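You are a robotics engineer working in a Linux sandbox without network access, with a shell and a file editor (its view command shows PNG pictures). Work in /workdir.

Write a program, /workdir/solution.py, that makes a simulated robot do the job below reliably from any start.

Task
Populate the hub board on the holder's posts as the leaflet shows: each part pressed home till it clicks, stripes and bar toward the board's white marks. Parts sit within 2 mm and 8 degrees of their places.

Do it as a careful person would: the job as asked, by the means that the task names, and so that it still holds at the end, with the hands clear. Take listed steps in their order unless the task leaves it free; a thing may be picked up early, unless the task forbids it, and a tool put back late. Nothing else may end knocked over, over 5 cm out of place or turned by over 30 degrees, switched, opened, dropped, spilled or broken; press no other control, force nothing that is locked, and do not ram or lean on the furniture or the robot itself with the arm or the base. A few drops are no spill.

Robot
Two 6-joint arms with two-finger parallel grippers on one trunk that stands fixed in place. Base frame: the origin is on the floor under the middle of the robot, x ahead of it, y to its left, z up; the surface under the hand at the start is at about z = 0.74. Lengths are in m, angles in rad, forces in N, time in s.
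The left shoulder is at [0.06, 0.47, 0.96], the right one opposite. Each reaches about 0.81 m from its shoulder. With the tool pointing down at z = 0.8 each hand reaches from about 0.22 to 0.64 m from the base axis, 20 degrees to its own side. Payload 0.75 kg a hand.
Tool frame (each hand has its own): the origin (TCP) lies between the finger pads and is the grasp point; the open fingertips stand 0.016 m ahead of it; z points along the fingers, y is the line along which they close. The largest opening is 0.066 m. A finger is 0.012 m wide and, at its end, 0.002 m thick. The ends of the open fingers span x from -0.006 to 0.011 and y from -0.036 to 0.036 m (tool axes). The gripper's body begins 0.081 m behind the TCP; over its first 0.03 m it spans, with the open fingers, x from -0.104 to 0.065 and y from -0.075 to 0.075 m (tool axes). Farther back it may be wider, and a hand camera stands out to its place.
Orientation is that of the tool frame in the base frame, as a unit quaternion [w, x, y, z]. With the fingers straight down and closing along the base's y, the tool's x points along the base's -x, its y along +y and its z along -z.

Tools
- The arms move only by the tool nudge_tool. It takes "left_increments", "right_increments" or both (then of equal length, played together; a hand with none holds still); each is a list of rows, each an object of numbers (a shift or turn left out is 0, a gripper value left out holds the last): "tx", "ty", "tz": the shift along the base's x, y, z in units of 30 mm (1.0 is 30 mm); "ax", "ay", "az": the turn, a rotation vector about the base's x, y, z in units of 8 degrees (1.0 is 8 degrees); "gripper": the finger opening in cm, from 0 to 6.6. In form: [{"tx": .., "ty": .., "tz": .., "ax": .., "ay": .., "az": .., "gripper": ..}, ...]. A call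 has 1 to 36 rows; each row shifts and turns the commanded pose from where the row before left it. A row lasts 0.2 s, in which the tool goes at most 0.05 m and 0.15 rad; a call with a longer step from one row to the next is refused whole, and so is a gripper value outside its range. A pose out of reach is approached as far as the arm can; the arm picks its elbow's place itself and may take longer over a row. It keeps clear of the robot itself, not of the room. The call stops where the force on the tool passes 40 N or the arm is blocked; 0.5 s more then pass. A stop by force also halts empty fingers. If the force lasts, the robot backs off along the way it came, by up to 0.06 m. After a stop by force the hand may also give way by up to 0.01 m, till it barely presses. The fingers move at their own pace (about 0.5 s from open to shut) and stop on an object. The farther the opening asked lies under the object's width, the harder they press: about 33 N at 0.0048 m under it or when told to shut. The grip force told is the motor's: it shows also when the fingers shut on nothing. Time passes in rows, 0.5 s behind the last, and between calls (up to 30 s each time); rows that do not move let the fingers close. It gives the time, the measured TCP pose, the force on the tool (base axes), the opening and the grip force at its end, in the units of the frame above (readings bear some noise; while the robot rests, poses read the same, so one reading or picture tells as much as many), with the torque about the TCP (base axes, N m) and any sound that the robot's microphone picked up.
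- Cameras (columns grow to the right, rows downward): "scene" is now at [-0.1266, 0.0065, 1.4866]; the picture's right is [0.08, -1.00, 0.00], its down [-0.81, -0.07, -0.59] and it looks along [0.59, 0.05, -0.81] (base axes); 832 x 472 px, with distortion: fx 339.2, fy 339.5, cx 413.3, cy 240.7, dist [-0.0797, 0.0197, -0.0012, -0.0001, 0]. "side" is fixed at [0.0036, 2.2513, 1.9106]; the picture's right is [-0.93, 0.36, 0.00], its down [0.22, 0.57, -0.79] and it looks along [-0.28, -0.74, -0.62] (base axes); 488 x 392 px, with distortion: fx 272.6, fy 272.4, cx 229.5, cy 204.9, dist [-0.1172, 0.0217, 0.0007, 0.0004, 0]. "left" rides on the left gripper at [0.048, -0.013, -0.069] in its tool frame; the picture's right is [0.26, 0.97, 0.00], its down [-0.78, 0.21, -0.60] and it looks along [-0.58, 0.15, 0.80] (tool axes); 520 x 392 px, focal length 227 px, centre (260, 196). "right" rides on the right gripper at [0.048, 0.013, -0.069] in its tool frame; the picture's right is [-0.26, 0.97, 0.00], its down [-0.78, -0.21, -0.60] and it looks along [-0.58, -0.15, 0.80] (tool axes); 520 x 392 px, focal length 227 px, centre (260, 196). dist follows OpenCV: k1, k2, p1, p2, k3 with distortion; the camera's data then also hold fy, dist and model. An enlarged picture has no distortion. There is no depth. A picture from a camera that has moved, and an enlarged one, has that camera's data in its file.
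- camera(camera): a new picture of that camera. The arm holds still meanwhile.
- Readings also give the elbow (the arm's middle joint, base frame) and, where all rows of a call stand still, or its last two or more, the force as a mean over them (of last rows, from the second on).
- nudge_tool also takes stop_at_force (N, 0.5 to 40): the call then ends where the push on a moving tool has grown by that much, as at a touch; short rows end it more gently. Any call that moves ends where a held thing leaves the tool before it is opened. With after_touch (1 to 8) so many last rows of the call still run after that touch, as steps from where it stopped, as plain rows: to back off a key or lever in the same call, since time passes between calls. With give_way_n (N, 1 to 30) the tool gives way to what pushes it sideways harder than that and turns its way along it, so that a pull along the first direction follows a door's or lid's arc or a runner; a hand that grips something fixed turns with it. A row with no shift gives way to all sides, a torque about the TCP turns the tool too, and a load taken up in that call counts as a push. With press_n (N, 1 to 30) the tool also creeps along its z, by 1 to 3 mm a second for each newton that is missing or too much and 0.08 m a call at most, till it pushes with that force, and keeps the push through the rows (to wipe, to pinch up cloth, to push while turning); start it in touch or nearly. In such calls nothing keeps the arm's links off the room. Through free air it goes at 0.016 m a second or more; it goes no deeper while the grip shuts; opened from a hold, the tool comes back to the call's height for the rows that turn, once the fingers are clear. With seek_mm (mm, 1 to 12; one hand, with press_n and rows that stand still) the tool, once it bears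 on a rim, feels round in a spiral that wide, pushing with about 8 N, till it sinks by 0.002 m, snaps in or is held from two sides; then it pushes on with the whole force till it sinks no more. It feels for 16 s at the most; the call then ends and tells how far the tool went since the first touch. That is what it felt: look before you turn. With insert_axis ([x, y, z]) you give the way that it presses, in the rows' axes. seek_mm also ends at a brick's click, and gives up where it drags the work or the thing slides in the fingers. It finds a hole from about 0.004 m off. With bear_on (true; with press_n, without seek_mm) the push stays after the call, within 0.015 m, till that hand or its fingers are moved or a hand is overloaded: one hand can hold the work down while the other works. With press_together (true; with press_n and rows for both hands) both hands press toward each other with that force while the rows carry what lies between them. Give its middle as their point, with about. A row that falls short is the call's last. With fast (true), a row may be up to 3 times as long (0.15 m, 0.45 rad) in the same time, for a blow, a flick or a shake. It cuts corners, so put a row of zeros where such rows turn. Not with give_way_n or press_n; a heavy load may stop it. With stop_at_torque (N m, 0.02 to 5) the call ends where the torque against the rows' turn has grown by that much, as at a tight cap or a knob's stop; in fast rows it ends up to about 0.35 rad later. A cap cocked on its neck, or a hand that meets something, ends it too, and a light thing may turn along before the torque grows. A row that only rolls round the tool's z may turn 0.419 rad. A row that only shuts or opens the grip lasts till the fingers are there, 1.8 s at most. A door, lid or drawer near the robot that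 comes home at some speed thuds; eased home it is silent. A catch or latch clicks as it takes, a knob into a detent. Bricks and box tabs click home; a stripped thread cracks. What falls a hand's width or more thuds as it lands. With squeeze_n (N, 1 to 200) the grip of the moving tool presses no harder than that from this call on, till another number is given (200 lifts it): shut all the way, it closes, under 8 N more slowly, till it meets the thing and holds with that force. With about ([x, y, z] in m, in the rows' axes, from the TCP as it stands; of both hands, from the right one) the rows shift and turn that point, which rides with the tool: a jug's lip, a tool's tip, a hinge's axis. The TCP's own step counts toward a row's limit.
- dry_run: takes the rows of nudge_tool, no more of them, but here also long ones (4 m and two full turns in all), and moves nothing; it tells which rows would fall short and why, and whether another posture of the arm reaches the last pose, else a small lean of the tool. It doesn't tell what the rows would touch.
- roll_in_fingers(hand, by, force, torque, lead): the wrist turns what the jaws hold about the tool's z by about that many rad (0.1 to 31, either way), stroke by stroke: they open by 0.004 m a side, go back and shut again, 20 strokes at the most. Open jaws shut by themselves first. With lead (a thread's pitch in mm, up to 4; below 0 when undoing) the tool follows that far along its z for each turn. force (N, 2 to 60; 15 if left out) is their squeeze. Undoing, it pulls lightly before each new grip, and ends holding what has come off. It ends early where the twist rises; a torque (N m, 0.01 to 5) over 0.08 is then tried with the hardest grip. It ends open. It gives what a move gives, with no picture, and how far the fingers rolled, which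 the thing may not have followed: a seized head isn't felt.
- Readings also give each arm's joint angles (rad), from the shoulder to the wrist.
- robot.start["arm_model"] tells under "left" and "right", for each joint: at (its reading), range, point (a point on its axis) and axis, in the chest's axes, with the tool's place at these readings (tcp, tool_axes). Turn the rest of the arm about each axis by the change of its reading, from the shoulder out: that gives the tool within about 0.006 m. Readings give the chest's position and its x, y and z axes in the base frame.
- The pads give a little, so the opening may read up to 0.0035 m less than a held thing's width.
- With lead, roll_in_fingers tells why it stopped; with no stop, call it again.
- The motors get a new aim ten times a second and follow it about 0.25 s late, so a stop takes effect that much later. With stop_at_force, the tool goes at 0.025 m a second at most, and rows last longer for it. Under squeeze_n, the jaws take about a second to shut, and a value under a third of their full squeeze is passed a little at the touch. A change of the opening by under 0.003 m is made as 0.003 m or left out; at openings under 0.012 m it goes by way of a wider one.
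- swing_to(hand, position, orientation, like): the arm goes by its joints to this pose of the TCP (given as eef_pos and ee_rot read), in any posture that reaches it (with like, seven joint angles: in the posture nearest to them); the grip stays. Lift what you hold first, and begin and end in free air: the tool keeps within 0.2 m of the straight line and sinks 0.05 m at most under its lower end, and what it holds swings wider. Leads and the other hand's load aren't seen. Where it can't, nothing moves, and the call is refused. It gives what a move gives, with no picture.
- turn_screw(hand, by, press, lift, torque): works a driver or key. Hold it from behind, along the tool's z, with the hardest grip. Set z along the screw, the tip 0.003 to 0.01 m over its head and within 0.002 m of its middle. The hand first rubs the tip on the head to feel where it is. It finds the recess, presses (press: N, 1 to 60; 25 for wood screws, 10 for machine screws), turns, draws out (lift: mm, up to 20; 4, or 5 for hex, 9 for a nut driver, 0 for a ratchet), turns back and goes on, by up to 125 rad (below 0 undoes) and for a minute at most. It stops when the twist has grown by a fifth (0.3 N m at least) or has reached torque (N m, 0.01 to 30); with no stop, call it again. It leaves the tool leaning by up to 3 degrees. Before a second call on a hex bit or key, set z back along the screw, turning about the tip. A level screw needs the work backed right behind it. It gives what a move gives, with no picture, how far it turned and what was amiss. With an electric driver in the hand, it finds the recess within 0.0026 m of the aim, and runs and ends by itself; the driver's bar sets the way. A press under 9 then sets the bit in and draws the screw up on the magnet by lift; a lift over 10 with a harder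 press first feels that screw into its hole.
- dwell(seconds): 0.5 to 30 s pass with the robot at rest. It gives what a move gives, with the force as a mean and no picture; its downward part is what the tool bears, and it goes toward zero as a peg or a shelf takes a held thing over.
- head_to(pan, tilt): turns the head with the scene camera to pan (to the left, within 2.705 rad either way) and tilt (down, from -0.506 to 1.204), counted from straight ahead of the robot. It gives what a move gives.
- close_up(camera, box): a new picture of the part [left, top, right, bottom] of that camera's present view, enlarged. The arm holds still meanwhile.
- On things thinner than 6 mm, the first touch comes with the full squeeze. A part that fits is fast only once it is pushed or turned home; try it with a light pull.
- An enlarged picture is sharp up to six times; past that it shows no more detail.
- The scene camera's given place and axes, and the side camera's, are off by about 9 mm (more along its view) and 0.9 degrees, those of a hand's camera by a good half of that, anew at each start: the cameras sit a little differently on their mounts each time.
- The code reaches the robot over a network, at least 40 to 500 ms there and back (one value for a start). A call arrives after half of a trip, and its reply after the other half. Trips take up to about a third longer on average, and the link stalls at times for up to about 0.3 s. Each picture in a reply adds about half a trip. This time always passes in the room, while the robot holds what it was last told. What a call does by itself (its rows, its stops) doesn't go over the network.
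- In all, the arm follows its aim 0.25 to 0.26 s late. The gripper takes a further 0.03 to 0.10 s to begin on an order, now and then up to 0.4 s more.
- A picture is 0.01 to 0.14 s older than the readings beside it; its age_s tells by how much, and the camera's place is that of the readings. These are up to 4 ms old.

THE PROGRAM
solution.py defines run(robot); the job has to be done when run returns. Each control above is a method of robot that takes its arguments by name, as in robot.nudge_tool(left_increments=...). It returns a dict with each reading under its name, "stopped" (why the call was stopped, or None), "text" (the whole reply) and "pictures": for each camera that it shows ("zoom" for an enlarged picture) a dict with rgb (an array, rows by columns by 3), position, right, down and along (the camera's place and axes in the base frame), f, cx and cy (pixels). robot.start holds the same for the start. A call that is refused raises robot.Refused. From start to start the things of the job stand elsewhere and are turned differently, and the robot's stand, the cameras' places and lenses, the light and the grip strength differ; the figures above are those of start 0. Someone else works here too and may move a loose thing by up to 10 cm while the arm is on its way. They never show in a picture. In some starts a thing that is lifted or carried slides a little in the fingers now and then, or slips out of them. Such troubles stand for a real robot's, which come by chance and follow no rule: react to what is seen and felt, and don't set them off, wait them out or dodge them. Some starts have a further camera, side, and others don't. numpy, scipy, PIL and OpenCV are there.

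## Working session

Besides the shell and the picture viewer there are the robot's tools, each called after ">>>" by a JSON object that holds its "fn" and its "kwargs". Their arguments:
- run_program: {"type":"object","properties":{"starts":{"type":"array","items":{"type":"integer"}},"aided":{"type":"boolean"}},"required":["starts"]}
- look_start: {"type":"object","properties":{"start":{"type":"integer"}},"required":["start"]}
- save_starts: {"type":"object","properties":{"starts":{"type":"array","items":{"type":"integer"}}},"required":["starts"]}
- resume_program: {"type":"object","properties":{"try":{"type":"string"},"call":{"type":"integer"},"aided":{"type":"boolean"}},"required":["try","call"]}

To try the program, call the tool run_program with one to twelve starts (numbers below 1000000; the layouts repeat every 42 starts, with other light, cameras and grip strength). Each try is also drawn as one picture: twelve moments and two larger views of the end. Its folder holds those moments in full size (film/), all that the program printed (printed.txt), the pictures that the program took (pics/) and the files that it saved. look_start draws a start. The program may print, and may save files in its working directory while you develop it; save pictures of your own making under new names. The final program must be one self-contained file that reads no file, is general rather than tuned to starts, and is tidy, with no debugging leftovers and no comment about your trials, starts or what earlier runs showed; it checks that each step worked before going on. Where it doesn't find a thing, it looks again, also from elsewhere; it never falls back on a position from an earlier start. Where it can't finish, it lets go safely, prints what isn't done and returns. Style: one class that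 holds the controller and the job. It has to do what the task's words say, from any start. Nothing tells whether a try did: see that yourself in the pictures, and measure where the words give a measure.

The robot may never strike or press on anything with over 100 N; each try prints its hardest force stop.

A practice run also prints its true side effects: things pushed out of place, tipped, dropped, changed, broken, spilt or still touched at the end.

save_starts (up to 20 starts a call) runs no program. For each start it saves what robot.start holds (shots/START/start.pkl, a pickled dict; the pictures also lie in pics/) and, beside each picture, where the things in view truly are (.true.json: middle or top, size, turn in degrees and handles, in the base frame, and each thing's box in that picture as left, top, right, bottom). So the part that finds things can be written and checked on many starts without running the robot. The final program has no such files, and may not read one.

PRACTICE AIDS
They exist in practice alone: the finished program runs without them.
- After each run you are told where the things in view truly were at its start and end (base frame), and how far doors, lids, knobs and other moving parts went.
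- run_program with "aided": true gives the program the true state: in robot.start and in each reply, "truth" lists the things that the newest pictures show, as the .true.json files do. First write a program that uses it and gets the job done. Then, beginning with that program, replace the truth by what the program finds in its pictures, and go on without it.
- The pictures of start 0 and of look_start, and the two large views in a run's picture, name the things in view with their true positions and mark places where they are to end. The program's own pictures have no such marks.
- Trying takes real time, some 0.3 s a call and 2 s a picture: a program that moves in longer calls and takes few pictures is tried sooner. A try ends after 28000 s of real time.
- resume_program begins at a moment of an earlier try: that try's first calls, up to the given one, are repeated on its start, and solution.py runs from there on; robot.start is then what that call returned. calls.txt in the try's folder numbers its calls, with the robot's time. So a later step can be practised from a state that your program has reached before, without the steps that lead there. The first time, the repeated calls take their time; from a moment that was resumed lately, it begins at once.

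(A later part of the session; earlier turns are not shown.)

```bash
cd /workdir; cat src/f_find.py
```

```text
    # ------------------------------------------------------------ finding the parts

    def missing(self):
        """The kinds of the parts that are neither on the board, nor in a hand, nor known to lie about."""
        known = self.loose + [arm.part for arm in self.arms.values() if arm.part is not None]
        return Counter(seat[0] for seat in SEATS if seat not in self.filled) - Counter(part.kind for part in known)

    def spots(self, picture, plane, size):
        """Places on the table, each with its strength, where a picture shows something that stands out."""
        odd = odd_spots(picture, plane, size)
        row, column = np.nonzero((odd == cv2.dilate(odd, np.ones((15, 15)))) & (odd > .06))
        points = apply(plane, np.c_[column - size[0] / 2, row - size[1] / 2, 0 * row])
        pixels, eye = project(picture, points), picture.camera[:3, 3]
        for _ in range(2):
            points = on_plane(picture, pixels, height_at(self.ground, points)[:, None] + 4)
        depth, board = apply(inverse(self.plates['mat']), points)[:, 1], self.plates['board']
        on_board = np.abs(apply(inverse(board), on_plane(picture, pixels, board[2, 3])))
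        posts = np.vstack([apply(self.plates['holder'], POSTS + z * EZ) for z in (0, 12)]), np.full(8, 11)
        rays = np.linspace(points, eye + .2 * (points - eye), 80, axis=1), np.zeros(80)
        hiding = [posts] + [arm_balls(hand, self.arms[hand].q) for hand in HANDS if not picture.screens]
        keep = ((depth > SURVEY_ROWS[0]) & (depth < SURVEY_ROWS[1]) & ~behind_screens(picture.screens, eye, points, -6)
                & ((on_board[:, :2] > np.array(BOARD_SIZE) / 2 + 3).any(1) | bool(picture.screens))
                & ((height_at(self.reliefs[12], points) < TABLE + 60) | (depth > LEAFLET_FOOT - 20))
                & np.all([gap_between(rays, balls) > 0 for balls in hiding], 0))
        ledge = np.ptp(height_at(self.ground, points[:, None] + 7 * direction(np.arange(8) * np.pi / 4)), axis=1) > 1
        strength = odd[row, column] - .08 * ledge - .08 * (depth > LEAFLET_FOOT)
        return [Record(point=point, strength=value) for point, value in zip(points[keep], strength[keep])]

    def rested(self, kind, T):
        """The pose of a loose part, set level and on the ground where it nearly is."""
        tilt = levelling(kind, T)
        if norm(tilt) < .06:
            T = about(turn(tilt), middle_of(kind, T)) @ T
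        points = apply(T, hull_points(kind))
        clearance = (points[:, 2] - height_at(self.ground, points)).min()
        return shift(-clearance * EZ * (abs(clearance) < 1.6)) @ T

    def examine(self, point, kinds):
        """The part of one of these kinds that lies at a point, or None."""
        pictures, best = [], None
        for count in (2, 3):
            while len(pictures) < count:
                pictures.append(self.look(point, 54, pictures))
            views = [view_of(picture, point, 25, .6) for picture in pictures]
            for kind in kinds:
                colour, model = PARTS[kind].colour, part_model(kind)
                if colour and max((colour_match(view.image.astype(float), colour) > 0).mean() for view in views) < .003:
                    continue
                T = resting_attitudes(kind)
                if count == 3:
                    T = np.concatenate([T, pose(Rotation.random(1500, random_state=0).as_matrix())])
                fit = refine(model, search(model, shift(point - middle_of(kind, T)) @ T, views, 9), views)[0]
                if best is None or fit.score / count > best.score:
                    best = Record(kind=kind, pose=fit.pose, score=fit.score / count, share=fit.share)
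            if best is None or best.share > .56 or best.share < .38:
                break
            point = middle_of(best.kind, best.pose)
        if best is None or best.share < .5:
            return None
        best.pose = self.rested(best.kind, best.pose)
        return best

    def examine_spots(self, spots, wanted):
        """Examine spots, the likeliest first, for as long as parts of the wanted kinds are missing."""
        last = self.plates['mat'][:3, 3]
        while self.missing().keys() & wanted:
            known = np.reshape([middle_of(*part) for part in self.standing()], (-1, 3))
            spots = [spot for spot in spots if (norm(known - spot.point) > 13).all()]
            if not spots:
                return
            blanks = np.reshape(self.blanks, (-1, 3))
            spots.sort(key=lambda spot: min(spot.strength, .25) - norm(spot.point - last) / 8000
                       - .15 * (norm(blanks - spot.point) < 8).sum())
            last = spots.pop().point
            part = self.examine(last, list(PARTS))
            if part and self.missing()[part.kind] and (norm(known - middle_of(part.kind, part.pose)) > 7).all():
                self.loose.append(part)
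                self.map_room()
            else:
                self.blanks.append(last)

    def survey(self, wanted, faintest):
        """Look from the head for missing parts of the wanted kinds."""
        picture, mat = self.overview(), self.plates['mat']
        self.clutter = find_clutter(picture, mat, (1100, 440))
        self.map_room()
        spots = self.spots(picture, mat @ shift(4 * EZ), SURVEY_SIZE)
        self.examine_spots([spot for spot in spots if spot.strength > faintest], wanted)
        return True

    def comb(self, points, wanted):
        """Look with the hands round some points of the table for missing parts of the wanted kinds."""
        for point in points:
            if self.missing().keys() & wanted:
                place = pose(self.plates['mat'][:3, :3], np.r_[point[:2], height_at(self.ground, point) + 4])
                picture = self.look(place[:3, 3], 170, distances=(210, 250), elevations=(1., 1.3))
                self.examine_spots([spot for spot in self.spots(picture, place, (170, 170)) if spot.strength > .12], wanted)

    def search_for(self, kind):
        """Look for lost parts where they were last seen, then from the head, and all over for one that is needed now."""
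        while self.losses:
            lost, point = self.losses.pop()
            self.comb([point], {lost})
            if self.missing()[lost]:
                self.survey({lost}, .12)
        if not any(part.kind == kind for part in self.loose):
            self.survey({kind}, .07)
        if not any(part.kind == kind for part in self.loose):
            v, u = grid((35, 165, -135, -50), np.arange(-330, 331, 110))
            self.comb(apply(self.plates['mat'], np.c_[u, v, 0 * u]), {kind})

    # ------------------------------------------------------------ the board

    def find_plate(self, name, colour, size):
        """Look from the head for a plate that is not where it was."""
        corners = find_corners(self.overview(), colour, size, self.plates[name])
        if corners is not None:
            self.plates[name] = plate_pose(corners)
            self.map_room()

    def sight_holder(self):
        pictures = []
        for _ in range(4):
            holder = self.plates['holder']
            pictures.append(self.look(holder[:3, 3], 210, pictures[-1:], (220, 260), (1., 1.3)))
            fit = track(holder_model(), holder, [view_of(pictures[-1], holder[:3, 3], 115, .01)], 14,
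                        doubt([.001, .001, .05], [8, 8, .1]), EZ)
            if fit.share > .5:
                self.plates['holder'] = frame(EZ, fit.pose[:3, 0], np.r_[fit.pose[:2, 3], HOLDER_TOP])
                return self.plates['holder']
            self.find_plate('holder', 'black', HOLDER_SIZE)
        raise RuntimeError('the holder is not in sight')

    def sight_board(self, board):
        """The pose of the empty board, from its holes; None if it is not near the given pose."""
        pictures, marks = [], apply(board, HOLES['board'][::6] + 2 * EZ)
        for _ in range(2):
            pictures.append(self.look(board[:3, 3], 160, pictures, (180, 230), marks=marks))
            found = find_holes(pictures[-1], HOLES['board'], board)
            if found:
                return pictures[-1].camera @ inverse(found.camera)
        return None

    def board_home(self):
        return self.plates['holder'] @ shift((BOARD_ON_POSTS - HOLDER_TOP) * EZ)

    def mount_board(self):
        """Take the next step toward having the board on the posts; true once it is seen to sit there."""
        if self.carrier():
            self.lower_board(self.carrier())
            return False
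        board = self.sight_board(self.plates['board'])
        if board is None:
            self.find_plate('board', 'yellow', BOARD_SIZE)
            return False
        self.plates['board'] = board
        self.map_room()
        self.sight_holder()
        if norm(apply(board, POSTS) - apply(self.board_home(), POSTS)).max() > 2.6:
            self.take_board(board)
            return False
        self.plates['board'] = frame(EZ, board[:3, 0], np.r_[board[:2, 3], BOARD_ON_POSTS])
        self.map_room()
        return True

    def take_board(self, board):
        """Lift the board by its headers."""
        self.map_room('headers')
        choices = [self.rate(hand, self.rate(hand, board_holds(), self.board_home()), board) for hand in HANDS]
        self.map_room()
        hand, holds = min(zip(HANDS, choices), key=lambda choice: choice[1].cost.min(initial=np.inf))
        if not len(holds.cost):
            raise RuntimeError('the board is out of reach')
        best, headers = subset(holds, self.cheapest(holds.cost)[0]), apply(board, np.r_[CHIP_SEAT, 0])
        self.travel(hand, self.solve(hand, shift(35 * EZ) @ best.tool), 34)
        fit = track(board_model(), board, [view_of(self.picture(hand, headers, 80), headers, 40, .02)], 5,
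                    doubt([.002, .002, .02], [3, 3, .2]), EZ)
        if fit.share < .25:
            raise RuntimeError('the board is not where it was')
        self.close_on(hand, fit.pose @ inverse(best.hold), best.width, best.travel, -14 * EZ)
        self.arms[hand].part = Record(kind='board', hold=inverse(self.tool(hand)) @ fit.pose)
        self.withdraw(hand, 28 * EZ)

    def lower_board(self, hand):
        """Carry the board over the posts, line it up while the other hand watches, and let it down."""
        part, home = self.arms[hand].part, self.board_home()
        self.follow(hand, [self.straight(hand, self.tool(hand), shift(26 * EZ) @ home @ inverse(part.hold))], 15.)
        self.plates['board'] = hover = shift(12 * EZ) @ home
        self.map_room()
        for _ in range(4):
            self.settle(hand, hover @ inverse(part.hold), -10 * EZ, 1.5)
            expected = self.tool(hand) @ part.hold
            board = self.sight_board(expected)
            if board is not None:
                part.hold = inverse(self.tool(hand)) @ board
                if norm(apply(board, POSTS) - apply(expected, POSTS)).max() < 1.6:
                    break
        self.settle(hand, shift(7.5 * EZ) @ home @ inverse(part.hold), -8 * EZ, .8)
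        self.come_in(hand, shift(-1.5 * EZ) @ home @ inverse(part.hold), -9 * EZ, free=False)
        self.plates['board'] = home
        self.let_go(hand, 9, 35 * EZ)
        self.park(hand)

    # ------------------------------------------------------------ gripping

    def carrier(self):
        """The hand that holds something, if any."""
        return next((hand for hand in HANDS if self.arms[hand].part is not None), None)

    def close_on(self, hand, T, width, travel, way, tolerance=2.2):
        """Bring the fingers round a thing of some width, along a way, and shut them on it."""
        arm = self.arms[hand]
        self.follow(hand, [self.straight(hand, self.tool(hand), shift(-1.6 * way) @ T)], 12., width + travel)
        self.settle(hand, shift(-way) @ T, .6 * way, 1.3)
        self.settle(hand, T, way, .9)
        self.grip(hand, 0)
        if arm.gap < 1.5 or abs(arm.gap + 1 - width) > tolerance:
            self.let_go(hand, max(width + travel - arm.gap, 4), -3 * way)
            raise RuntimeError(f'the {hand} fingers missed')

    def let_go(self, hand, travel, way):
        arm = self.arms[hand]
        self.grip(hand, arm.gap + 1 + travel)
        arm.part = None
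        self.withdraw(hand, way)
```

```bash
cd /workdir; cat src/g_parts.py; cat solution.py; cat build.sh
```

```text
    def views_of_hold(self, hand, watched=None):
        """Views of a held part from the hand's own camera and from the other's, the latter lined up on the fingers."""
        arm = self.arms[hand]
        point = middle_of(arm.part.kind, self.tool(hand) @ arm.part.hold)
        pictures = [self.picture(hand, point, 46)]
        if watched:
            watched.screens = self.screens(HANDS)
            offset, found = register(view_of(watched, point, 25), finger_model(arm.gap), self.tool(hand), 3)
            watched.camera = shift(-offset * (found > 4)) @ watched.camera
            pictures.append(watched)
        return [view_of(picture, point, 25, aim) for picture, aim in zip(pictures, (.1, .5))]

    def fit_hold(self, hand, views):
        """Find how a part sits in a hand; true if the views show that clearly."""
        arm, tool = self.arms[hand], self.tool(hand)
        kind, hold = arm.part.kind, arm.part.hold
        model, spread = part_model(kind), doubt([.06, .2, .06], [1.5, .4, 1.5], tool)
        pivots, rolls = grid(np.arange(-.72, .73, .08), np.arange(-.6, .7, .3) if PARTS[kind].round else [0.])
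        near = about(spin(EY, pivots), TIP - 3 * EZ) @ hold @ spin(EZ, rolls)
        spread[:3, :3] += .2 ** 2 * PARTS[kind].round * np.outer(*[(tool @ hold)[:3, 2]] * 2)
        for guesses, reach in ((near, 4), (hold_guesses(kind, arm.gap), 9)):
            T = np.concatenate([[tool @ hold], search(model, tool @ guesses, views, reach, keep=8)])
            fits = refine(model, np.concatenate([T, T[:3] @ spin(EZ, np.pi)]), views, doubt=spread)
            fit = max(fits, key=lambda fit: fit.score - 4 * norm(twist(inverse(tool @ hold) @ fit.pose))
                      - norm(middle_of(kind, fit.pose) - middle_of(kind, tool @ hold)))
            if fit.share > .42:
                arm.part.hold = inverse(tool) @ fit.pose
                return True
        return False

    def check_hold(self, hand):
        """Measure a hand's hold, with the other hand's help if need be; true if that succeeds."""
        arm = self.arms[hand]
        if self.fit_hold(hand, self.views_of_hold(hand)):
            return True
        for _ in range(2):
            if self.fit_hold(hand, self.views_of_hold(hand, self.watch(hand))):
                return True
            self.setbacks += 1
        return False

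    def watch(self, hand, marks=()):
        """A picture, by the other hand, of the part that this one holds and of some further places."""
        arm = self.arms[hand]
        kind, T = arm.part.kind, self.tool(hand) @ arm.part.hold
        pins = np.array([(x, y, -3.) for x, y in PARTS[kind].pins])[[0, 1, -2, -1]]
        marks = np.vstack([apply(T, np.vstack([pins, np.outer((.2, .5, .8), PARTS[kind].size[2] * EZ)])), *marks])
        return self.look(middle_of(kind, T), 46, [self.lens(hand)], (135, 170, 210), (.3, .5, .75), marks)

    # ------------------------------------------------------------ planning

    def seat_poses(self, seat):
        return [self.plates['board'] @ seat_pose(seat) @ spin(EZ, i * np.pi) for i in range(PARTS[seat[0]].turns)]

    def rate_at_seat(self, hand, holds, seat, clearance=TIP_CLEARANCE):
        """The holds by which a hand can press a part home, with the way round that it then sits."""
        holds = with_cost(holds, pressing_cost(holds), index=np.arange(len(holds.cost)))
        return joined([self.rate(hand, with_cost(holds, 0., way_round=np.full(len(holds.cost), i)), T, clearance)
                       for i, T in enumerate(self.seat_poses(seat))])

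    def takers(self, seat):
        """For each hand, a varied choice of the holds by which it can press a part home."""
        rated = {hand: self.rate_at_seat(hand, upright_holds(seat[0]), seat) for hand in HANDS}
        return {hand: subset(holds, self.cheapest(holds.cost, 700, 4.)) for hand, holds in rated.items()}

    def plan_pick(self, part, seat, takers):
        """The cheapest way to bring a loose part to a seat: its cost, and the hand and the hold to begin with."""
        self.map_room(part)
        plans = [Record(cost=np.inf)]
        for hand in HANDS:
            picks = self.rate(hand, picking_holds(part.kind, part.pose), part.pose)
            cost, direct = picks.cost + RELAY_COST, self.rate_at_seat(hand, picks, seat)
            np.minimum.at(cost, direct.index, direct.cost)
            covered = apply(inverse(picks.hold), TIP - 4 * EZ)[:, 2] - 3 * picks.hold[:, 2, 2]
            sample = np.concatenate([self.cheapest(picks.cost + k * covered, 8, 2.5) for k in (1.2, .5, .2, 0)])
            for i in sample if len(takers[OTHER[hand]].cost) else ():
                if picks.cost[i] + HANDOVER_COST < cost.min():
                    onward = takers[OTHER[hand]].cost + crossing_cost(picks.hold[i], picks.width[i], takers[OTHER[hand]])
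                    cost[i] = min(cost[i], picks.cost[i] + HANDOVER_COST + np.sort(onward)[:3].mean())
            plans += [Record(cost=cost[i], hand=hand, part=part, pick=subset(picks, i), rough=False) for i in self.cheapest(cost)]
        for hand in HANDS if min(plan.cost for plan in plans) > RELAY_COST + 6 else ():
            picks = self.rate(hand, rough_holds(part.kind, part.pose), part.pose)
            plans += [Record(cost=picks.cost[i] + RELAY_COST, hand=hand, part=part, pick=subset(picks, i), rough=True)
                      for i in self.cheapest(picks.cost)]
        self.map_room()
        return min(plans, key=lambda plan: plan.cost)

    def plan_meeting(self, giver, offers):
        """Where the part is best handed over, and by which of the holds on offer the other hand takes it; or None."""
        taker, part = OTHER[giver], self.arms[giver].part
        x, y, z = grid(self.plates['mat'][0, 3] - np.array([110, 70]), (-45, 0, 45), (795, 820, 850, 880))
        T = pose(Rotation.random(9000, self.random).as_matrix(), np.c_[x, y, z][self.random.integers(len(x), size=9000)])

        def posture(hand, tools):
            q = self.solve(hand, tools)
            cost = strain(hand, q)
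            live = cost < np.inf
            room = headroom(self.reliefs[12], tools[live], np.vstack([BODY_SKIN, OUTLINE]))
            cost[live] += np.where(room > 8, .15 * np.abs(q[live] - self.arms[hand].q).max(1), np.inf)
            return q, cost
        q, cost = posture(giver, T @ inverse(part.hold))
        live, plans = cost < 3, []
        T, q, cost = T[live], q[live], cost[live] + (T[live, 2, 3] - 795) / 50
        for offer in (subset(offers, i) for i in self.cheapest(offers.cost, 14, 1.)):
            (near, near_cost), (far, far_cost) = (posture(taker, T @ inverse(offer.hold) @ shift(-back * EZ)) for back in (0, STANDOFF))
            total = offer.cost + cost + (near_cost + far_cost) / 2
            total[(self.apart(taker, near, q, 3) < 3) | (self.apart(taker, far, q) < 14) | (np.abs(near - far).max(1) > .6)] = np.inf
            plans += [Record(cost=total[i], offer=offer, q=q[i]) for i in self.cheapest(total)]
        return min(plans, key=lambda plan: plan.cost, default=None)

    def free_places(self):
        """A few level, open places in front of the holder, the best first."""
        mat = self.plates['mat']
        u, v = grid(np.arange(-200, 201, 8), np.arange(-135, 1, 8))
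        places = apply(mat, np.c_[u, v, 0 * u])
        places[:, 2] = height_at(self.ground, places)
        radii = np.array([9, 13, 18, 24, 30])
        around = places[:, None, None] + radii[:, None, None] * direction(np.arange(18) * np.pi / 9)
        rise = height_at(self.reliefs[3], around) - places[:, 2, None, None]
        room = np.cumprod((rise < .5).all(2), 1).sum(1) * (height_at(self.ground, around[:, :2]) > places[:, 2, None, None] - .5).all((1, 2))
        cost = np.where((room > 1) & (height_at(self.reliefs[12], places) < np.minimum(places[:, 2], FOAM_TOP) + 1), -room, np.inf)
        return [places[i] for y in (-70, 0, 70) for i in self.cheapest(cost + norm(places[:, :2] - (370, y)) / 50)]

    # ------------------------------------------------------------ handling the parts

    def pick_up(self, plan):
        """Take a loose part, after a last look at it from the hand that comes for it."""
        hand, part, pick, arm = plan.hand, plan.part, plan.pick, self.arms[plan.hand]
        up = unit(EZ - pick.tool[:3, 1] * pick.tool[2, 1])
        self.travel(hand, self.solve(hand, shift(35 * up) @ pick.tool), pick.width + 18)
        point = middle_of(part.kind, part.pose)
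        fit = track(part_model(part.kind), part.pose, [view_of(self.picture(hand, point, 50), point, 25, .05)], 5,
                    doubt([.03, .03, .06], [2.5, 2.5, .15]), EZ)
        self.loose = [other for other in self.loose if other is not part]
        self.losses.append((part.kind, point))
        self.map_room()
        if fit.share < .45:
            raise RuntimeError(f'a {part.kind} is not where it was')
        T = shift(middle_of(part.kind, fit.pose) - point) @ about(spin(EZ, twist(fit.pose @ inverse(part.pose))[2]), point) @ pick.tool
        T[2, 3] = pick.tool[2, 3]
        self.close_on(hand, T, pick.width, pick.travel, -12 * up, 6 if plan.rough else 2.2)
        hold = inverse(self.tool(hand)) @ fit.pose
        hold[1, 3] -= apply(hold, PARTS[part.kind].size[2] / 2 * EZ)[1] * (not plan.rough)
        arm.part = Record(kind=part.kind, hold=hold, known=False)
        self.losses.pop()
        self.withdraw(hand, 38 * EZ)
        arm.part.known = not plan.rough and self.check_hold(hand)

    def put_down(self, hand, seat):
        """Lay the held part at an open place, turned so that it is easy to bring to its seat from there."""
        part, takers, plans = self.arms[hand].part, self.takers(seat), []
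        attitudes = resting_attitudes(part.kind)
        attitudes = attitudes[np.abs(attitudes[:, 2, 2]) > .5] if part.kind == 'chip' else attitudes[attitudes[:, 2, 2] < .5]
        lowest = apply(attitudes, hull_points(part.kind))[..., 2].min(1)
        for place, drop in product(self.free_places(), (.5, 2.5, 6.)):
            T = shift(place - middle_of(part.kind, attitudes) * [1, 1, 0] - np.outer(lowest, EZ)) @ attitudes
            holds = with_cost(subset(one_hold(part.kind, part.hold), np.zeros(len(T), int)), drop, pose=T)
            holds = self.rate(hand, holds, shift(drop * EZ) @ T)
            plans += [subset(holds, i) for i in self.cheapest(holds.cost, 6, 3.)]
        if not plans:
            raise RuntimeError(f'there is no room to put a {part.kind} down')
        plans = sorted(plans, key=lambda plan: plan.cost)[:18]
        plan = min(plans, key=lambda plan: plan.cost + self.plan_pick(Record(kind=part.kind, pose=plan.pose), seat, takers).cost)
        self.travel(hand, self.solve(hand, shift(30 * EZ) @ plan.tool))
        self.settle(hand, shift(7 * EZ) @ plan.tool, -8 * EZ, 1.5)
        self.come_in(hand, plan.tool, -8 * EZ)
        self.let_go(hand, plan.travel, 35 * EZ)
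        self.find_again(part.kind, middle_of(part.kind, plan.pose))

    def find_again(self, kind, point):
        """Look how a part lies that was let go at a point."""
        self.losses.append((kind, point))
        found = self.examine(point, [kind])
        if found:
            self.losses.pop()
            self.loose.append(found)
            self.map_room()

    def hand_over(self, giver, meeting):
        """Let the other hand take the held part by a hold that suits its seat."""
        taker, part, offer = OTHER[giver], self.arms[giver].part, meeting.offer
        if self.apart(giver, meeting.q) < 50:
            self.park(taker)
        self.travel(giver, meeting.q)
        self.grip(giver, 0)
        goal = self.tool(giver) @ part.hold @ inverse(offer.hold)
        self.travel(taker, self.solve(taker, goal @ shift(-STANDOFF * EZ)), offer.width + 16)
        self.follow(taker, [self.straight(taker, self.tool(taker), goal @ shift(-28 * EZ))], 12.)
        self.grip(taker, offer.width + 16)
        picture = self.picture(taker, middle_of(part.kind, self.tool(giver) @ part.hold), 46)
        seen_from = picture.camera
        part.known = self.fit_hold(giver, self.views_of_hold(giver, picture))
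        T = self.tool(giver) @ part.hold
        takers = subset(meeting.takers, norm(twist(inverse(goal) @ T @ inverse(meeting.takers.hold))) < .45)
        cost = takers.cost + crossing_cost(part.hold, self.arms[giver].gap + 1, takers)
        cost += 3 * norm(twist(inverse(goal) @ T @ inverse(takers.hold))) + strain(taker, self.solve(taker, T @ inverse(takers.hold)))
        if not part.known or cost.min(initial=np.inf) == np.inf:
            self.withdraw(taker, -40 * goal[:3, 2])
            raise RuntimeError(f'a {part.kind} cannot be handed over as it is held')
        offer, T = subset(takers, cost.argmin()), seen_from @ inverse(picture.camera) @ T
        goal = T @ inverse(offer.hold)
        self.close_on(taker, goal, offer.width, 7, 11 * goal[:3, 2])
        self.arms[taker].part = Record(kind=part.kind, hold=inverse(self.tool(taker)) @ T, known=False)
        self.arms[taker].part.hold[1, 3] = offer.hold[1, 3]
        self.let_go(giver, 6, -STANDOFF * self.tool(giver)[:3, 2])
        self.arms[taker].part.known = self.check_hold(taker)

    # ------------------------------------------------------------ seating a part

    def measure_at_seat(self, hand, seat):
        """Measure the board and the held part in the same two views."""
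        model = board_model(self.filled)
        holes = apply(self.seat_poses(seat)[0], np.array([(x, y, 1.) for x, y in PARTS[seat[0]].pins[:2]]))
        self.grip(hand, 0)
        views = self.views_of_hold(hand, self.watch(hand, holes))
        fit = track(model, self.plates['board'], views, 4, doubt([.002, .002, .02], [3, 3, .8]), EZ)
        if fit.share < .3:
            raise RuntimeError('the board is not where it was')
        self.plates['board'] = fit.pose
        for view in views:
            view.camera, view.doubt = shift(-register(view, model, fit.pose, 1.)[0]) @ view.camera, .08
        if not self.fit_hold(hand, views):
            raise RuntimeError(f'the held {seat[0]} is not made out')

    def feel_in(self, hand, home, wander):
        """Tap the pins on the board, correcting each tap by the last, until they drop into their holes."""
        arm = self.arms[hand]
        length = pin_length(arm.part.kind)
        for _ in range(8):
            aside = np.r_[self.random.normal(0, wander, 2), 0]
            self.come_in(hand, shift(aside + (length - TAP_DEPTH) * EZ) @ home @ inverse(arm.part.hold), -(TAP_DEPTH + 4) * EZ, False)
            error = apply(self.tool(hand) @ arm.part.hold, -length * EZ) - home[:3, 3]
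            if error[2] < -1.6:
                return
            arm.bias = arm.bias - np.r_[(error - aside)[:2] * (.8 if norm(error[:2]) > 2 else .5), error[2] > .6]

    def press(self, hand, point, way):
        """Press straight down with a point of the tool, step by step, till there is a snap or it has sunk by way."""
        arm, snaps = self.arms[hand], self.snaps
        q, start = arm.q, apply(self.tool(hand), point)
        give = -jacobian(hand, q + arm.calibration[:6], point)[2] / STIFFNESS
        for force in range(8, 52, 3):
            self.send(hand, [q + force * give], rest=1)
            moved = apply(self.tool(hand), point) - start
            if self.snaps > snaps or norm(arm.force) > 36 or moved[2] < -way or norm(moved[:2]) > 2.5:
                return

    def work_in(self, hand, seat, option):
        """Bring the held part over its seat, feel it into its holes and press it."""
        arm, snaps, length = self.arms[hand], self.snaps, pin_length(seat[0])
        self.travel(hand, self.solve(hand, shift(28 * EZ) @ option.tool))
        self.come_in(hand, shift((length + 5) * EZ) @ option.tool, -7 * EZ)
        for attempt in range(6):
            self.measure_at_seat(hand, seat)
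            home = self.seat_poses(seat)[option.way_round]
            offset = inverse(home) @ self.tool(hand) @ arm.part.hold
            tips = apply(offset, -length * EZ)
            if tips[2] < -1.2 and norm(tips[:2]) < 1:
                return self.press(hand, arm.part.hold[:3, 3], offset[2, 3] + 1)
            if tips[2] < 0:
                self.withdraw(hand, 11 * EZ)
            if option.way_round not in self.rate_at_seat(hand, one_hold(seat[0], arm.part.hold), seat, -.3).way_round:
                break
            self.settle(hand, shift((length + 2.2) * EZ) @ home @ inverse(arm.part.hold), -8 * EZ, 1.1)
            self.feel_in(hand, home, .08 * attempt + .01)
            if self.snaps > snaps:
                return
        raise RuntimeError(f'a {seat[0]} does not go into its holes')

    def insert(self, hand, seat, option):
        """Seat the held part and let it go; true if it snapped in."""
        snaps = self.snaps
        try:
            self.work_in(hand, seat, option)
        except RuntimeError:
            if self.snaps == snaps:
                raise
        if self.snaps > snaps:
            self.filled += (seat,)
            self.map_room()
        self.let_go(hand, option.travel, 32 * EZ)
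        if seat not in self.filled:
            self.find_again(seat[0], middle_of(seat[0], self.seat_poses(seat)[0]))

    def advance(self, seat):
        """Take the next step toward filling a seat; true once it is filled."""
        if seat in self.filled:
            return True
        kind, hand = seat[0], self.carrier()
        if hand is None:
            self.search_for(kind)
            takers = self.takers(seat)
            plans = [self.plan_pick(part, seat, takers) for part in self.loose if part.kind == kind]
            plan = min(plans, key=lambda plan: plan.cost, default=Record(cost=np.inf))
            if plan.cost == np.inf:
                raise RuntimeError(f'no {kind} is within reach')
            return self.pick_up(plan)
        part = self.arms[hand].part
        if part.known and part.kind == kind:
            options = self.rate_at_seat(hand, one_hold(kind, part.hold), seat, .2)
            takers = self.rate_at_seat(OTHER[hand], upright_holds(kind), seat)
            offers = with_cost(takers, crossing_cost(part.hold, self.arms[hand].gap + 1, takers))
            if options.cost.min(initial=np.inf) < min(offers.cost.min(initial=np.inf) + HANDOVER_COST, RELAY_COST) + 3:
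                return self.insert(hand, seat, subset(options, options.cost.argmin()))
            meeting = self.plan_meeting(hand, offers)
            if meeting:
                meeting.takers = takers
                return self.hand_over(hand, meeting)
        return self.put_down(hand, seat)

    # ------------------------------------------------------------ the whole job

    def recover(self):
        """After a setback, find out what the hands still hold, and bring them clear of each other and of the table."""
        for hand, arm in self.arms.items():
            if arm.part is not None:
                self.grip(hand, 0)
                if arm.gap < 1.5 and arm.part.kind == 'board':
                    self.plates['board'] = self.tool(hand) @ arm.part.hold
                    self.plates['board'][2, 3] = BOARD_ON_RISERS
                elif arm.gap < 1.5:
                    self.losses.append((arm.part.kind, apply(self.tool(hand), TIP)))
                arm.part = arm.part if arm.gap > 1.5 else None
        for hand in sorted(HANDS, key=lambda hand: self.arms[hand].part is not None):
            arm = self.arms[hand]
            if norm(apply(self.tool(hand), TIP) - apply(self.tool(OTHER[hand]), TIP)) < STANDOFF - 15:
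                self.let_go(hand, 7, -STANDOFF * self.tool(hand)[:3, 2])
            elif self.lowest(hand, arm.q) < SAFE_HEIGHT - 25:
                self.withdraw(hand, 30 * EZ)

    def persist(self, tries, step, *arguments):
        """Repeat a step until it tells that its aim is met, recovering from what goes wrong."""
        self.setbacks, trouble = 0, None
        for _ in range(tries):
            try:
                if trouble:
                    self.recover()
                trouble = None
                if step(*arguments):
                    return
            except (RuntimeError, self.robot.Refused) as error:
                self.setbacks, trouble = self.setbacks + 1, error
        raise RuntimeError(trouble or 'too many tries')
import sys; sys.path.insert(0,'/workdir/dev')
from wrap import *
def run(robot):
    j=Dev(robot)
    try:
        j.persist(3,j.calibrate); j.persist(3,j.survey,set(PARTS),.17); j.log(j.missing())
        j.persist(9,j.mount_board)
        for seat in SEATS[:4]: j.persist(8,j.advance,seat)
    except Exception: j.log(traceback.format_exc()); j.checkpoint('err')
#!/bin/sh
cd /workdir; cat src/*.py > dev/main.py
```

```bash
cd /workdir; cat dev/wrap.py; cat dev/dbg.py; cat tmp/mont.py
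```

```text
"""dev wrapper: logs calls/pictures, checkpoints"""
import sys,os,traceback; sys.path.insert(0,'/workdir/dev')
from dbg import *
import main
class Counted:
    def __init__(s,robot,n=0): s._r=robot; s.n=n; s.start=robot.start; s.Refused=robot.Refused; s.last=robot.start
    def __getattr__(s,k):
        f=getattr(s._r,k)
        def g(**kw):
            r=f(**kw); s.n+=1; s.last=r; return r
        return g
def fmt(T): return '%s h%.0f'%(np.round(T[:3,3],1),np.degrees(heading(T)))
class Dev(HubAssembler):
    def __init__(s,robot,ck=None):
        s.moves=[]; s.t0=time.time(); s.L=open('log.txt','w',buffering=1); s.depth=0; s.fits=[]; s.keep=True
        if ck:
            n,st=pickle.load(open(ck,'rb')); s.robot=Counted(robot,n); s.__dict__.update({'losses':[],**st}); s.map_room()
        else: super().__init__(Counted(robot))
        for name in('refine',):
            f=getattr(main,name); f=getattr(f,'orig',f)
            def g(model,T,views,*a,f=f,**k):
                r=f(model,T,views,*a,**k); s.fits.append((model,r[0],views)); s.fits=s.fits[-40:]; return r
            g.orig=f; setattr(main,name,g)
    def log(s,*a): print('%d t%.0f'%(s.robot.n,s.reply['t']),*a,file=s.L)
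    def picture(s,camera,point=None,span=None):
        p=super().picture(camera,point,span); p.hand=camera; p.n=s.robot.n; p.point=point; p.truth=s.robot.last.get('truth')
        if camera in HANDS: p.tool=s.tool(camera); p.gap=s.arms[camera].gap; p.tools={h:(s.tool(h),s.arms[h].gap,copy.deepcopy(s.arms[h].part)) for h in HANDS}
        if s.keep: pickle.dump(p,open('p%04d.pkl'%p.n,'wb'))
        return p
    def send(s,hand,aims=(),gap=None,rest=0):
        a=s.arms[hand]; q0=a.q.copy(); aim0=a.aim.copy()
        try: super().send(hand,aims,gap,rest)
        finally:
            s.moves.append(dict(n=s.robot.n,t=s.reply['t'],h=hand,q0=q0,aim0=aim0,aims=np.array(aims),q=a.q.copy(),F=a.force,gap=a.gap,tool=s.tool(hand),bias=a.bias))
            for l in s.reply['text'].split('\n'):
                if not l.startswith(('t:','left_','right_','chest','head','left joints allow','right joints allow','stops so far')): s.log('TEXT',l[:300])
    def settle(s,hand,T,way,tol):
        n=len(s.moves)
        try: super().settle(hand,T,way,tol)
        finally: s.log('  settle',hand[0],tol,' '.join('%.1f,%.1f,%.1f'%tuple(apply(m['tool'],TIP)-apply(T,TIP)) for m in s.moves[n:]))
    def shot(s,tag,fit=None):
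        model,f,views=fit or s.fits[-1]
        cv2.imwrite('f%04d_%s.jpg'%(s.robot.n,tag),np.hstack([np.vstack([v.image[...,::-1],overlay(v,[(model,f.pose)])]) for v in views]))
    def examine(s,point,kinds):
        s.fits=[]; r=super().examine(point,kinds)
        best=sorted(s.fits,key=lambda f:-f[1].score/len(f[2]))
        name={id(part_model(k)):k for k in PARTS}
        s.log('examine',point.round(),r and (r.kind,middle_of(r.kind,r.pose).round(1),r.pose[2,:3].round(2)),' '.join('%s:%.0f/%.2f'%(name[id(m)],f.score/len(v),f.share) for m,f,v in best[:3]))
        if best: s.shot('ex',best[0])
        return r
    def sight_board(s,b): r=super().sight_board(b); s.log('board',r is not None and (fmt(r),r[2,:2].round(3))); return r
    def sight_holder(s): r=super().sight_holder(); s.log('holder',fmt(r),s.fits[-1][1].share); s.shot('holder'); return r
    def fit_fingers(s,h): super().fit_fingers(h); F=s.arms[h].fingers; s.log('fingers',h,apply(F,TIP)-TIP,twist(F),[round(f[1].share,2) for f in s.fits[-2:]]); s.shot('fing')
    def fit_hold(s,hand,views):
        p=s.arms[hand].part; h0=p.hold.copy(); n=len(s.fits); r=super().fit_hold(hand,views); f=s.fits[-1][1]
        s.log('  hold',hand[0],p.kind,r,'views',len(views),'share %.2f len %.0f'%(f.share,f.length),'d',middle_of(p.kind,p.hold)-middle_of(p.kind,h0),'rot',twist(p.hold@inverse(h0)),'mid',middle_of(p.kind,p.hold),'gap %.1f'%s.arms[hand].gap,'bite',np.ravel(bite(p.kind,p.hold[None])))
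        cv2.imwrite('f%04d_hold.jpg'%s.robot.n,np.hstack([np.vstack([v.image[...,::-1],overlay(v,[(part_model(p.kind),s.tool(hand)@p.hold if r else f.pose),(finger_model(s.arms[hand].gap),s.tool(hand))]+[(board_model(s.filled),s.plates['board'])]*(v.doubt==.08))]) for v in views])); return r
    def pick_up(s,plan):
        k=plan.pick; s.log('PICK',plan.hand,plan.part.kind,middle_of(plan.part.kind,plan.part.pose).round(),'cost %.1f own %.1f'%(plan.cost,k.cost),'rough'*plan.rough,'tilt %.0f'%np.degrees(np.arccos(-k.tool[2,2])),'hz %.2f'%k.hold[2,2],'w',k.width,k.travel,'bite',np.ravel(bite(plan.part.kind,k.hold[None])))
        super().pick_up(plan)
    def close_on(s,hand,T,width,*a):
        if s.fits: s.log('  last fit %.2f'%s.fits[-1][1].share); s.shot('close')
        try: super().close_on(hand,T,width,*a)
        finally: s.log('  closed gap %.1f for %.1f'%(s.arms[hand].gap,width),'err',apply(inverse(T)@s.tool(hand),TIP)-TIP,twist(inverse(T)@s.tool(hand)))
    def put_down(s,hand,seat): s.log('PUT',hand); super().put_down(hand,seat)
    def hand_over(s,g,m): s.log('HANDOVER from',g,'cost %.1f offer %.1f'%(m.cost,m.offer.cost),'at',s.tool(g,m.q)[:3,3].round(),'w',m.offer.width); super().hand_over(g,m)
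    def insert(s,hand,seat,o):
        s.log('INSERT',hand,seat,'cost %.1f tilt %.0f q3 %.2f'%(o.cost,np.degrees(np.arccos(-o.tool[2,2])),s.solve(hand,o.tool)[2]),'travel',o.travel); super().insert(hand,seat,o); s.log('  inserted',seat in s.filled,len(s.filled))
    def measure_at_seat(s,hand,seat):
        b=s.plates['board']; s.fits=[]
        try: super().measure_at_seat(hand,seat)
        finally:
            D=inverse(b)@s.plates['board']; O=min((inverse(T)@s.tool(hand)@s.arms[hand].part.hold for T in s.seat_poses(seat)),key=lambda D:norm(twist(D)))
            s.log('  board d',D[:3,3],twist(D)*1e3,'share',s.fits and round(s.fits[0][1].share,2),'| tips',apply(O,-pin_length(seat[0])*EZ),'rot',twist(O))
    def feel_in(s,hand,home,w):
        n=len(s.moves); p=s.arms[hand].part
        try: super().feel_in(hand,home,w)
        finally: s.log('  feel',' '.join('%.1f,%.1f,%.1f/%.0f/%.0fN'%(*(apply(m['tool']@p.hold,-pin_length(p.kind)*EZ)-home[:3,3]),1e3*twist(inverse(home)@m['tool']@p.hold)[2],m['F'][2]) for m in s.moves[n:]))
    def press(s,hand,point,way):
        n=len(s.moves); a=apply(s.tool(hand),point)
        try: super().press(hand,point,way)
        finally: s.log('  press way %.1f'%way,' '.join('%.1f,%.1f,%.1f/%.0fN'%(*(apply(m['tool'],point)-a),m['F'][2]) for m in s.moves[n:]))
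    def persist(s,tries,step,*a):
        def f(*a):
            try: return step(*a)
            except (RuntimeError,s.robot.Refused) as e: s.log('TROUBLE',e); raise
            finally:
                if s.robot.n!=getattr(s,'lastck',-1): s.lastck=s.robot.n; s.checkpoint(step.__name__)
        super().persist(tries,f,*a)
    def state(s): return {k:v for k,v in s.__dict__.items() if k not in('robot','L','moves','t0','fits','depth','keep','reliefs','ground')}
    def checkpoint(s,name):
        pickle.dump((s.robot.n,s.state()),open('ck_%04d_%s.pkl'%(s.robot.n,name),'wb')); pickle.dump(s.moves,open('moves.pkl','wb'))
        s.log('CK real %.0f'%(time.time()-s.t0))
import copy
import sys; sys.path.insert(0,'/workdir/dev'); sys.path.insert(0,'/workdir/tmp')
import pickle,time,cv2,numpy as np
from main import *
from mont import mont
np.set_printoptions(precision=2,suppress=True,linewidth=170)
OLD=dict(scap='small_cap',lcap='large_cap',xtal='crystal')
def oldpic(p,screens=()):
    return Record(rgb=p['rgb'],K=np.array([[p['f'],0,p['cx']-.5],[0,p['f'],p['cy']-.5],[0,0,1]]),camera=pose(np.c_[p['right'],p['down'],p['along']],p['position']),screens=screens)
def overlay(view,items,scale=1,edges=False):
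    im=cv2.resize(view.image,None,fx=scale,fy=scale,interpolation=cv2.INTER_CUBIC)[...,::-1].copy()
    def px(uv): return ((uv+view.half)/view.pitch*scale-.5)
    if edges:
        for p in px(view.points[:-1]): im[int(np.clip(p[1]+.5,0,len(im)-1)),int(np.clip(p[0]+.5,0,len(im)-1))]=(0,255,255)
    for j,(m,T) in enumerate(items):
        uv,n,w,_=(a[0] for a in draw(m,T[None],view))
        for p,nn,ww in zip(px(uv),n,w):
            if ww>0 and np.abs(p).max()<1e4:
                t=np.array([nn[1],-nn[0]])*1.6*scale
                cv2.line(im,tuple(np.round((p-t)*16).astype(int)),tuple(np.round((p+t)*16).astype(int)),[(0,255,0),(255,0,255),(255,255,0)][j%3],1,cv2.LINE_AA,4)
    return im
def show(ims,cols,w=None,labels=None,name='m'): cv2.imwrite('/workdir/tmp/%s.png'%name,mont(ims,cols,w,labels))
import glob
def load(run,name):
    f=sorted(glob.glob(f'/workdir/runs/{run}/ck_*{name}*.pkl'))[-1]; j=HubAssembler.__new__(HubAssembler); j.n,st=pickle.load(open(f,'rb')); j.__dict__.update({'losses':[],**st}); j.map_room(); return j
def pic(run,n): return pickle.load(open(f'/workdir/runs/{run}/p{n:04d}.pkl','rb'))
def pics(run,a,b): return [pickle.load(open(g,'rb')) for g in sorted(glob.glob(f'/workdir/runs/{run}/p0*.pkl')) if a<=int(g[-8:-4])<=b]
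def moves(run): return pickle.load(open(f'/workdir/runs/{run}/moves.pkl','rb'))
import sys,cv2,numpy as np
def mont(ims,cols,w=None,labels=None):
    if w: ims=[cv2.resize(i,(w,int(i.shape[0]*w/i.shape[1])),interpolation=cv2.INTER_AREA if w<i.shape[1] else cv2.INTER_CUBIC) for i in ims]
    H=max(i.shape[0] for i in ims); W=max(i.shape[1] for i in ims)
    rows=(len(ims)+cols-1)//cols
    out=np.zeros((rows*H,cols*W,3),np.uint8)
    for k,i in enumerate(ims):
        y,x=(k//cols)*H,(k%cols)*W
        out[y:y+i.shape[0],x:x+i.shape[1]]=i
        if labels: cv2.putText(out,labels[k],(x+3,y+14),0,0.45,(255,0,255),1)
    return out
if __name__=='__main__':
    cols=int(sys.argv[1]); w=int(sys.argv[2]); fs=sys.argv[3:]
    cv2.imwrite('/workdir/tmp/m.png',mont([cv2.imread(f) for f in fs],cols,w,[f.split('/')[-1][:-4] for f in fs]))
```

```bash
cd /workdir; cut -c1-230 runs/039_start7/log.txt | grep -v "CK real" | tail -40
```

```text
176 t424 examine [613. 329. 744.] None crystal:2/0.28 usb:-1/0.24 large_cap:-2/0.30
176 t424 Counter({'crystal': 1, 'usb': 1})
178 t428 board ('[513.   43.9 765.6] h-90', array([ 0., -0.]))
180 t431 holder [ 467.8 -106.1  753. ] h-90 0.9290610804811961
180 t431 TROUBLE the board is out of reach
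182 t434 board ('[513.   44.5 766. ] h-90', array([-0.,  0.]))
183 t434 holder [ 467.8 -106.1  753. ] h-90 0.9288273200414798
183 t434 TROUBLE the board is out of reach
184 t434 board ('[513.   44.4 766. ] h-90', array([-0.,  0.]))
185 t434 holder [ 467.9 -106.2  753. ] h-90 0.9264890383018586
185 t434 TROUBLE the board is out of reach
187 t438 board ('[512.9  44.2 766. ] h-90', array([-0., -0.]))
188 t438 holder [ 467.7 -106.   753. ] h-90 0.9283092491041214
188 t438 TROUBLE the board is out of reach
189 t438 board ('[513.   44.4 765.8] h-90', array([-0., -0.]))
191 t442 holder [ 467.9 -105.8  753. ] h-90 0.9353227541179113
191 t442 TROUBLE the board is out of reach
192 t442 board ('[512.8  44.7 766. ] h-90', array([-0., -0.]))
194 t445 holder [ 468.  -106.1  753. ] h-90 0.900852234134034
194 t445 TROUBLE the board is out of reach
196 t448 board ('[512.9  44.4 765.9] h-90', array([-0.,  0.]))
198 t451 holder [ 467.8 -105.8  753. ] h-90 0.9378162878943029
198 t451 TROUBLE the board is out of reach
200 t453 board ('[513.1  44.3 765.7] h-90', array([-0., -0.]))
202 t456 holder [ 468.1 -106.1  753. ] h-90 0.9261503468137212
202 t456 TROUBLE the board is out of reach
203 t456 board ('[513.1  44.3 765.8] h-90', array([-0.01, -0.  ]))
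205 t458 holder [ 467.9 -106.   753. ] h-90 0.9239925665206606
205 t458 TROUBLE the board is out of reach
205 t458 Traceback (most recent call last):
  File "solution.py", line 7, in run
    j.persist(9,j.mount_board)
    ~~~~~~~~~^^^^^^^^^^^^^^^^^
  File "/workdir/dev/wrap.py", line 89, in persist
    super().persist(tries,f,*a)
    ~~~~~~~~~~~~~~~^^^^^^^^^^^^
  File "/workdir/dev/main.py", line 2082, in persist
    raise RuntimeError(trouble or 'too many tries')
RuntimeError: the board is out of reach
```

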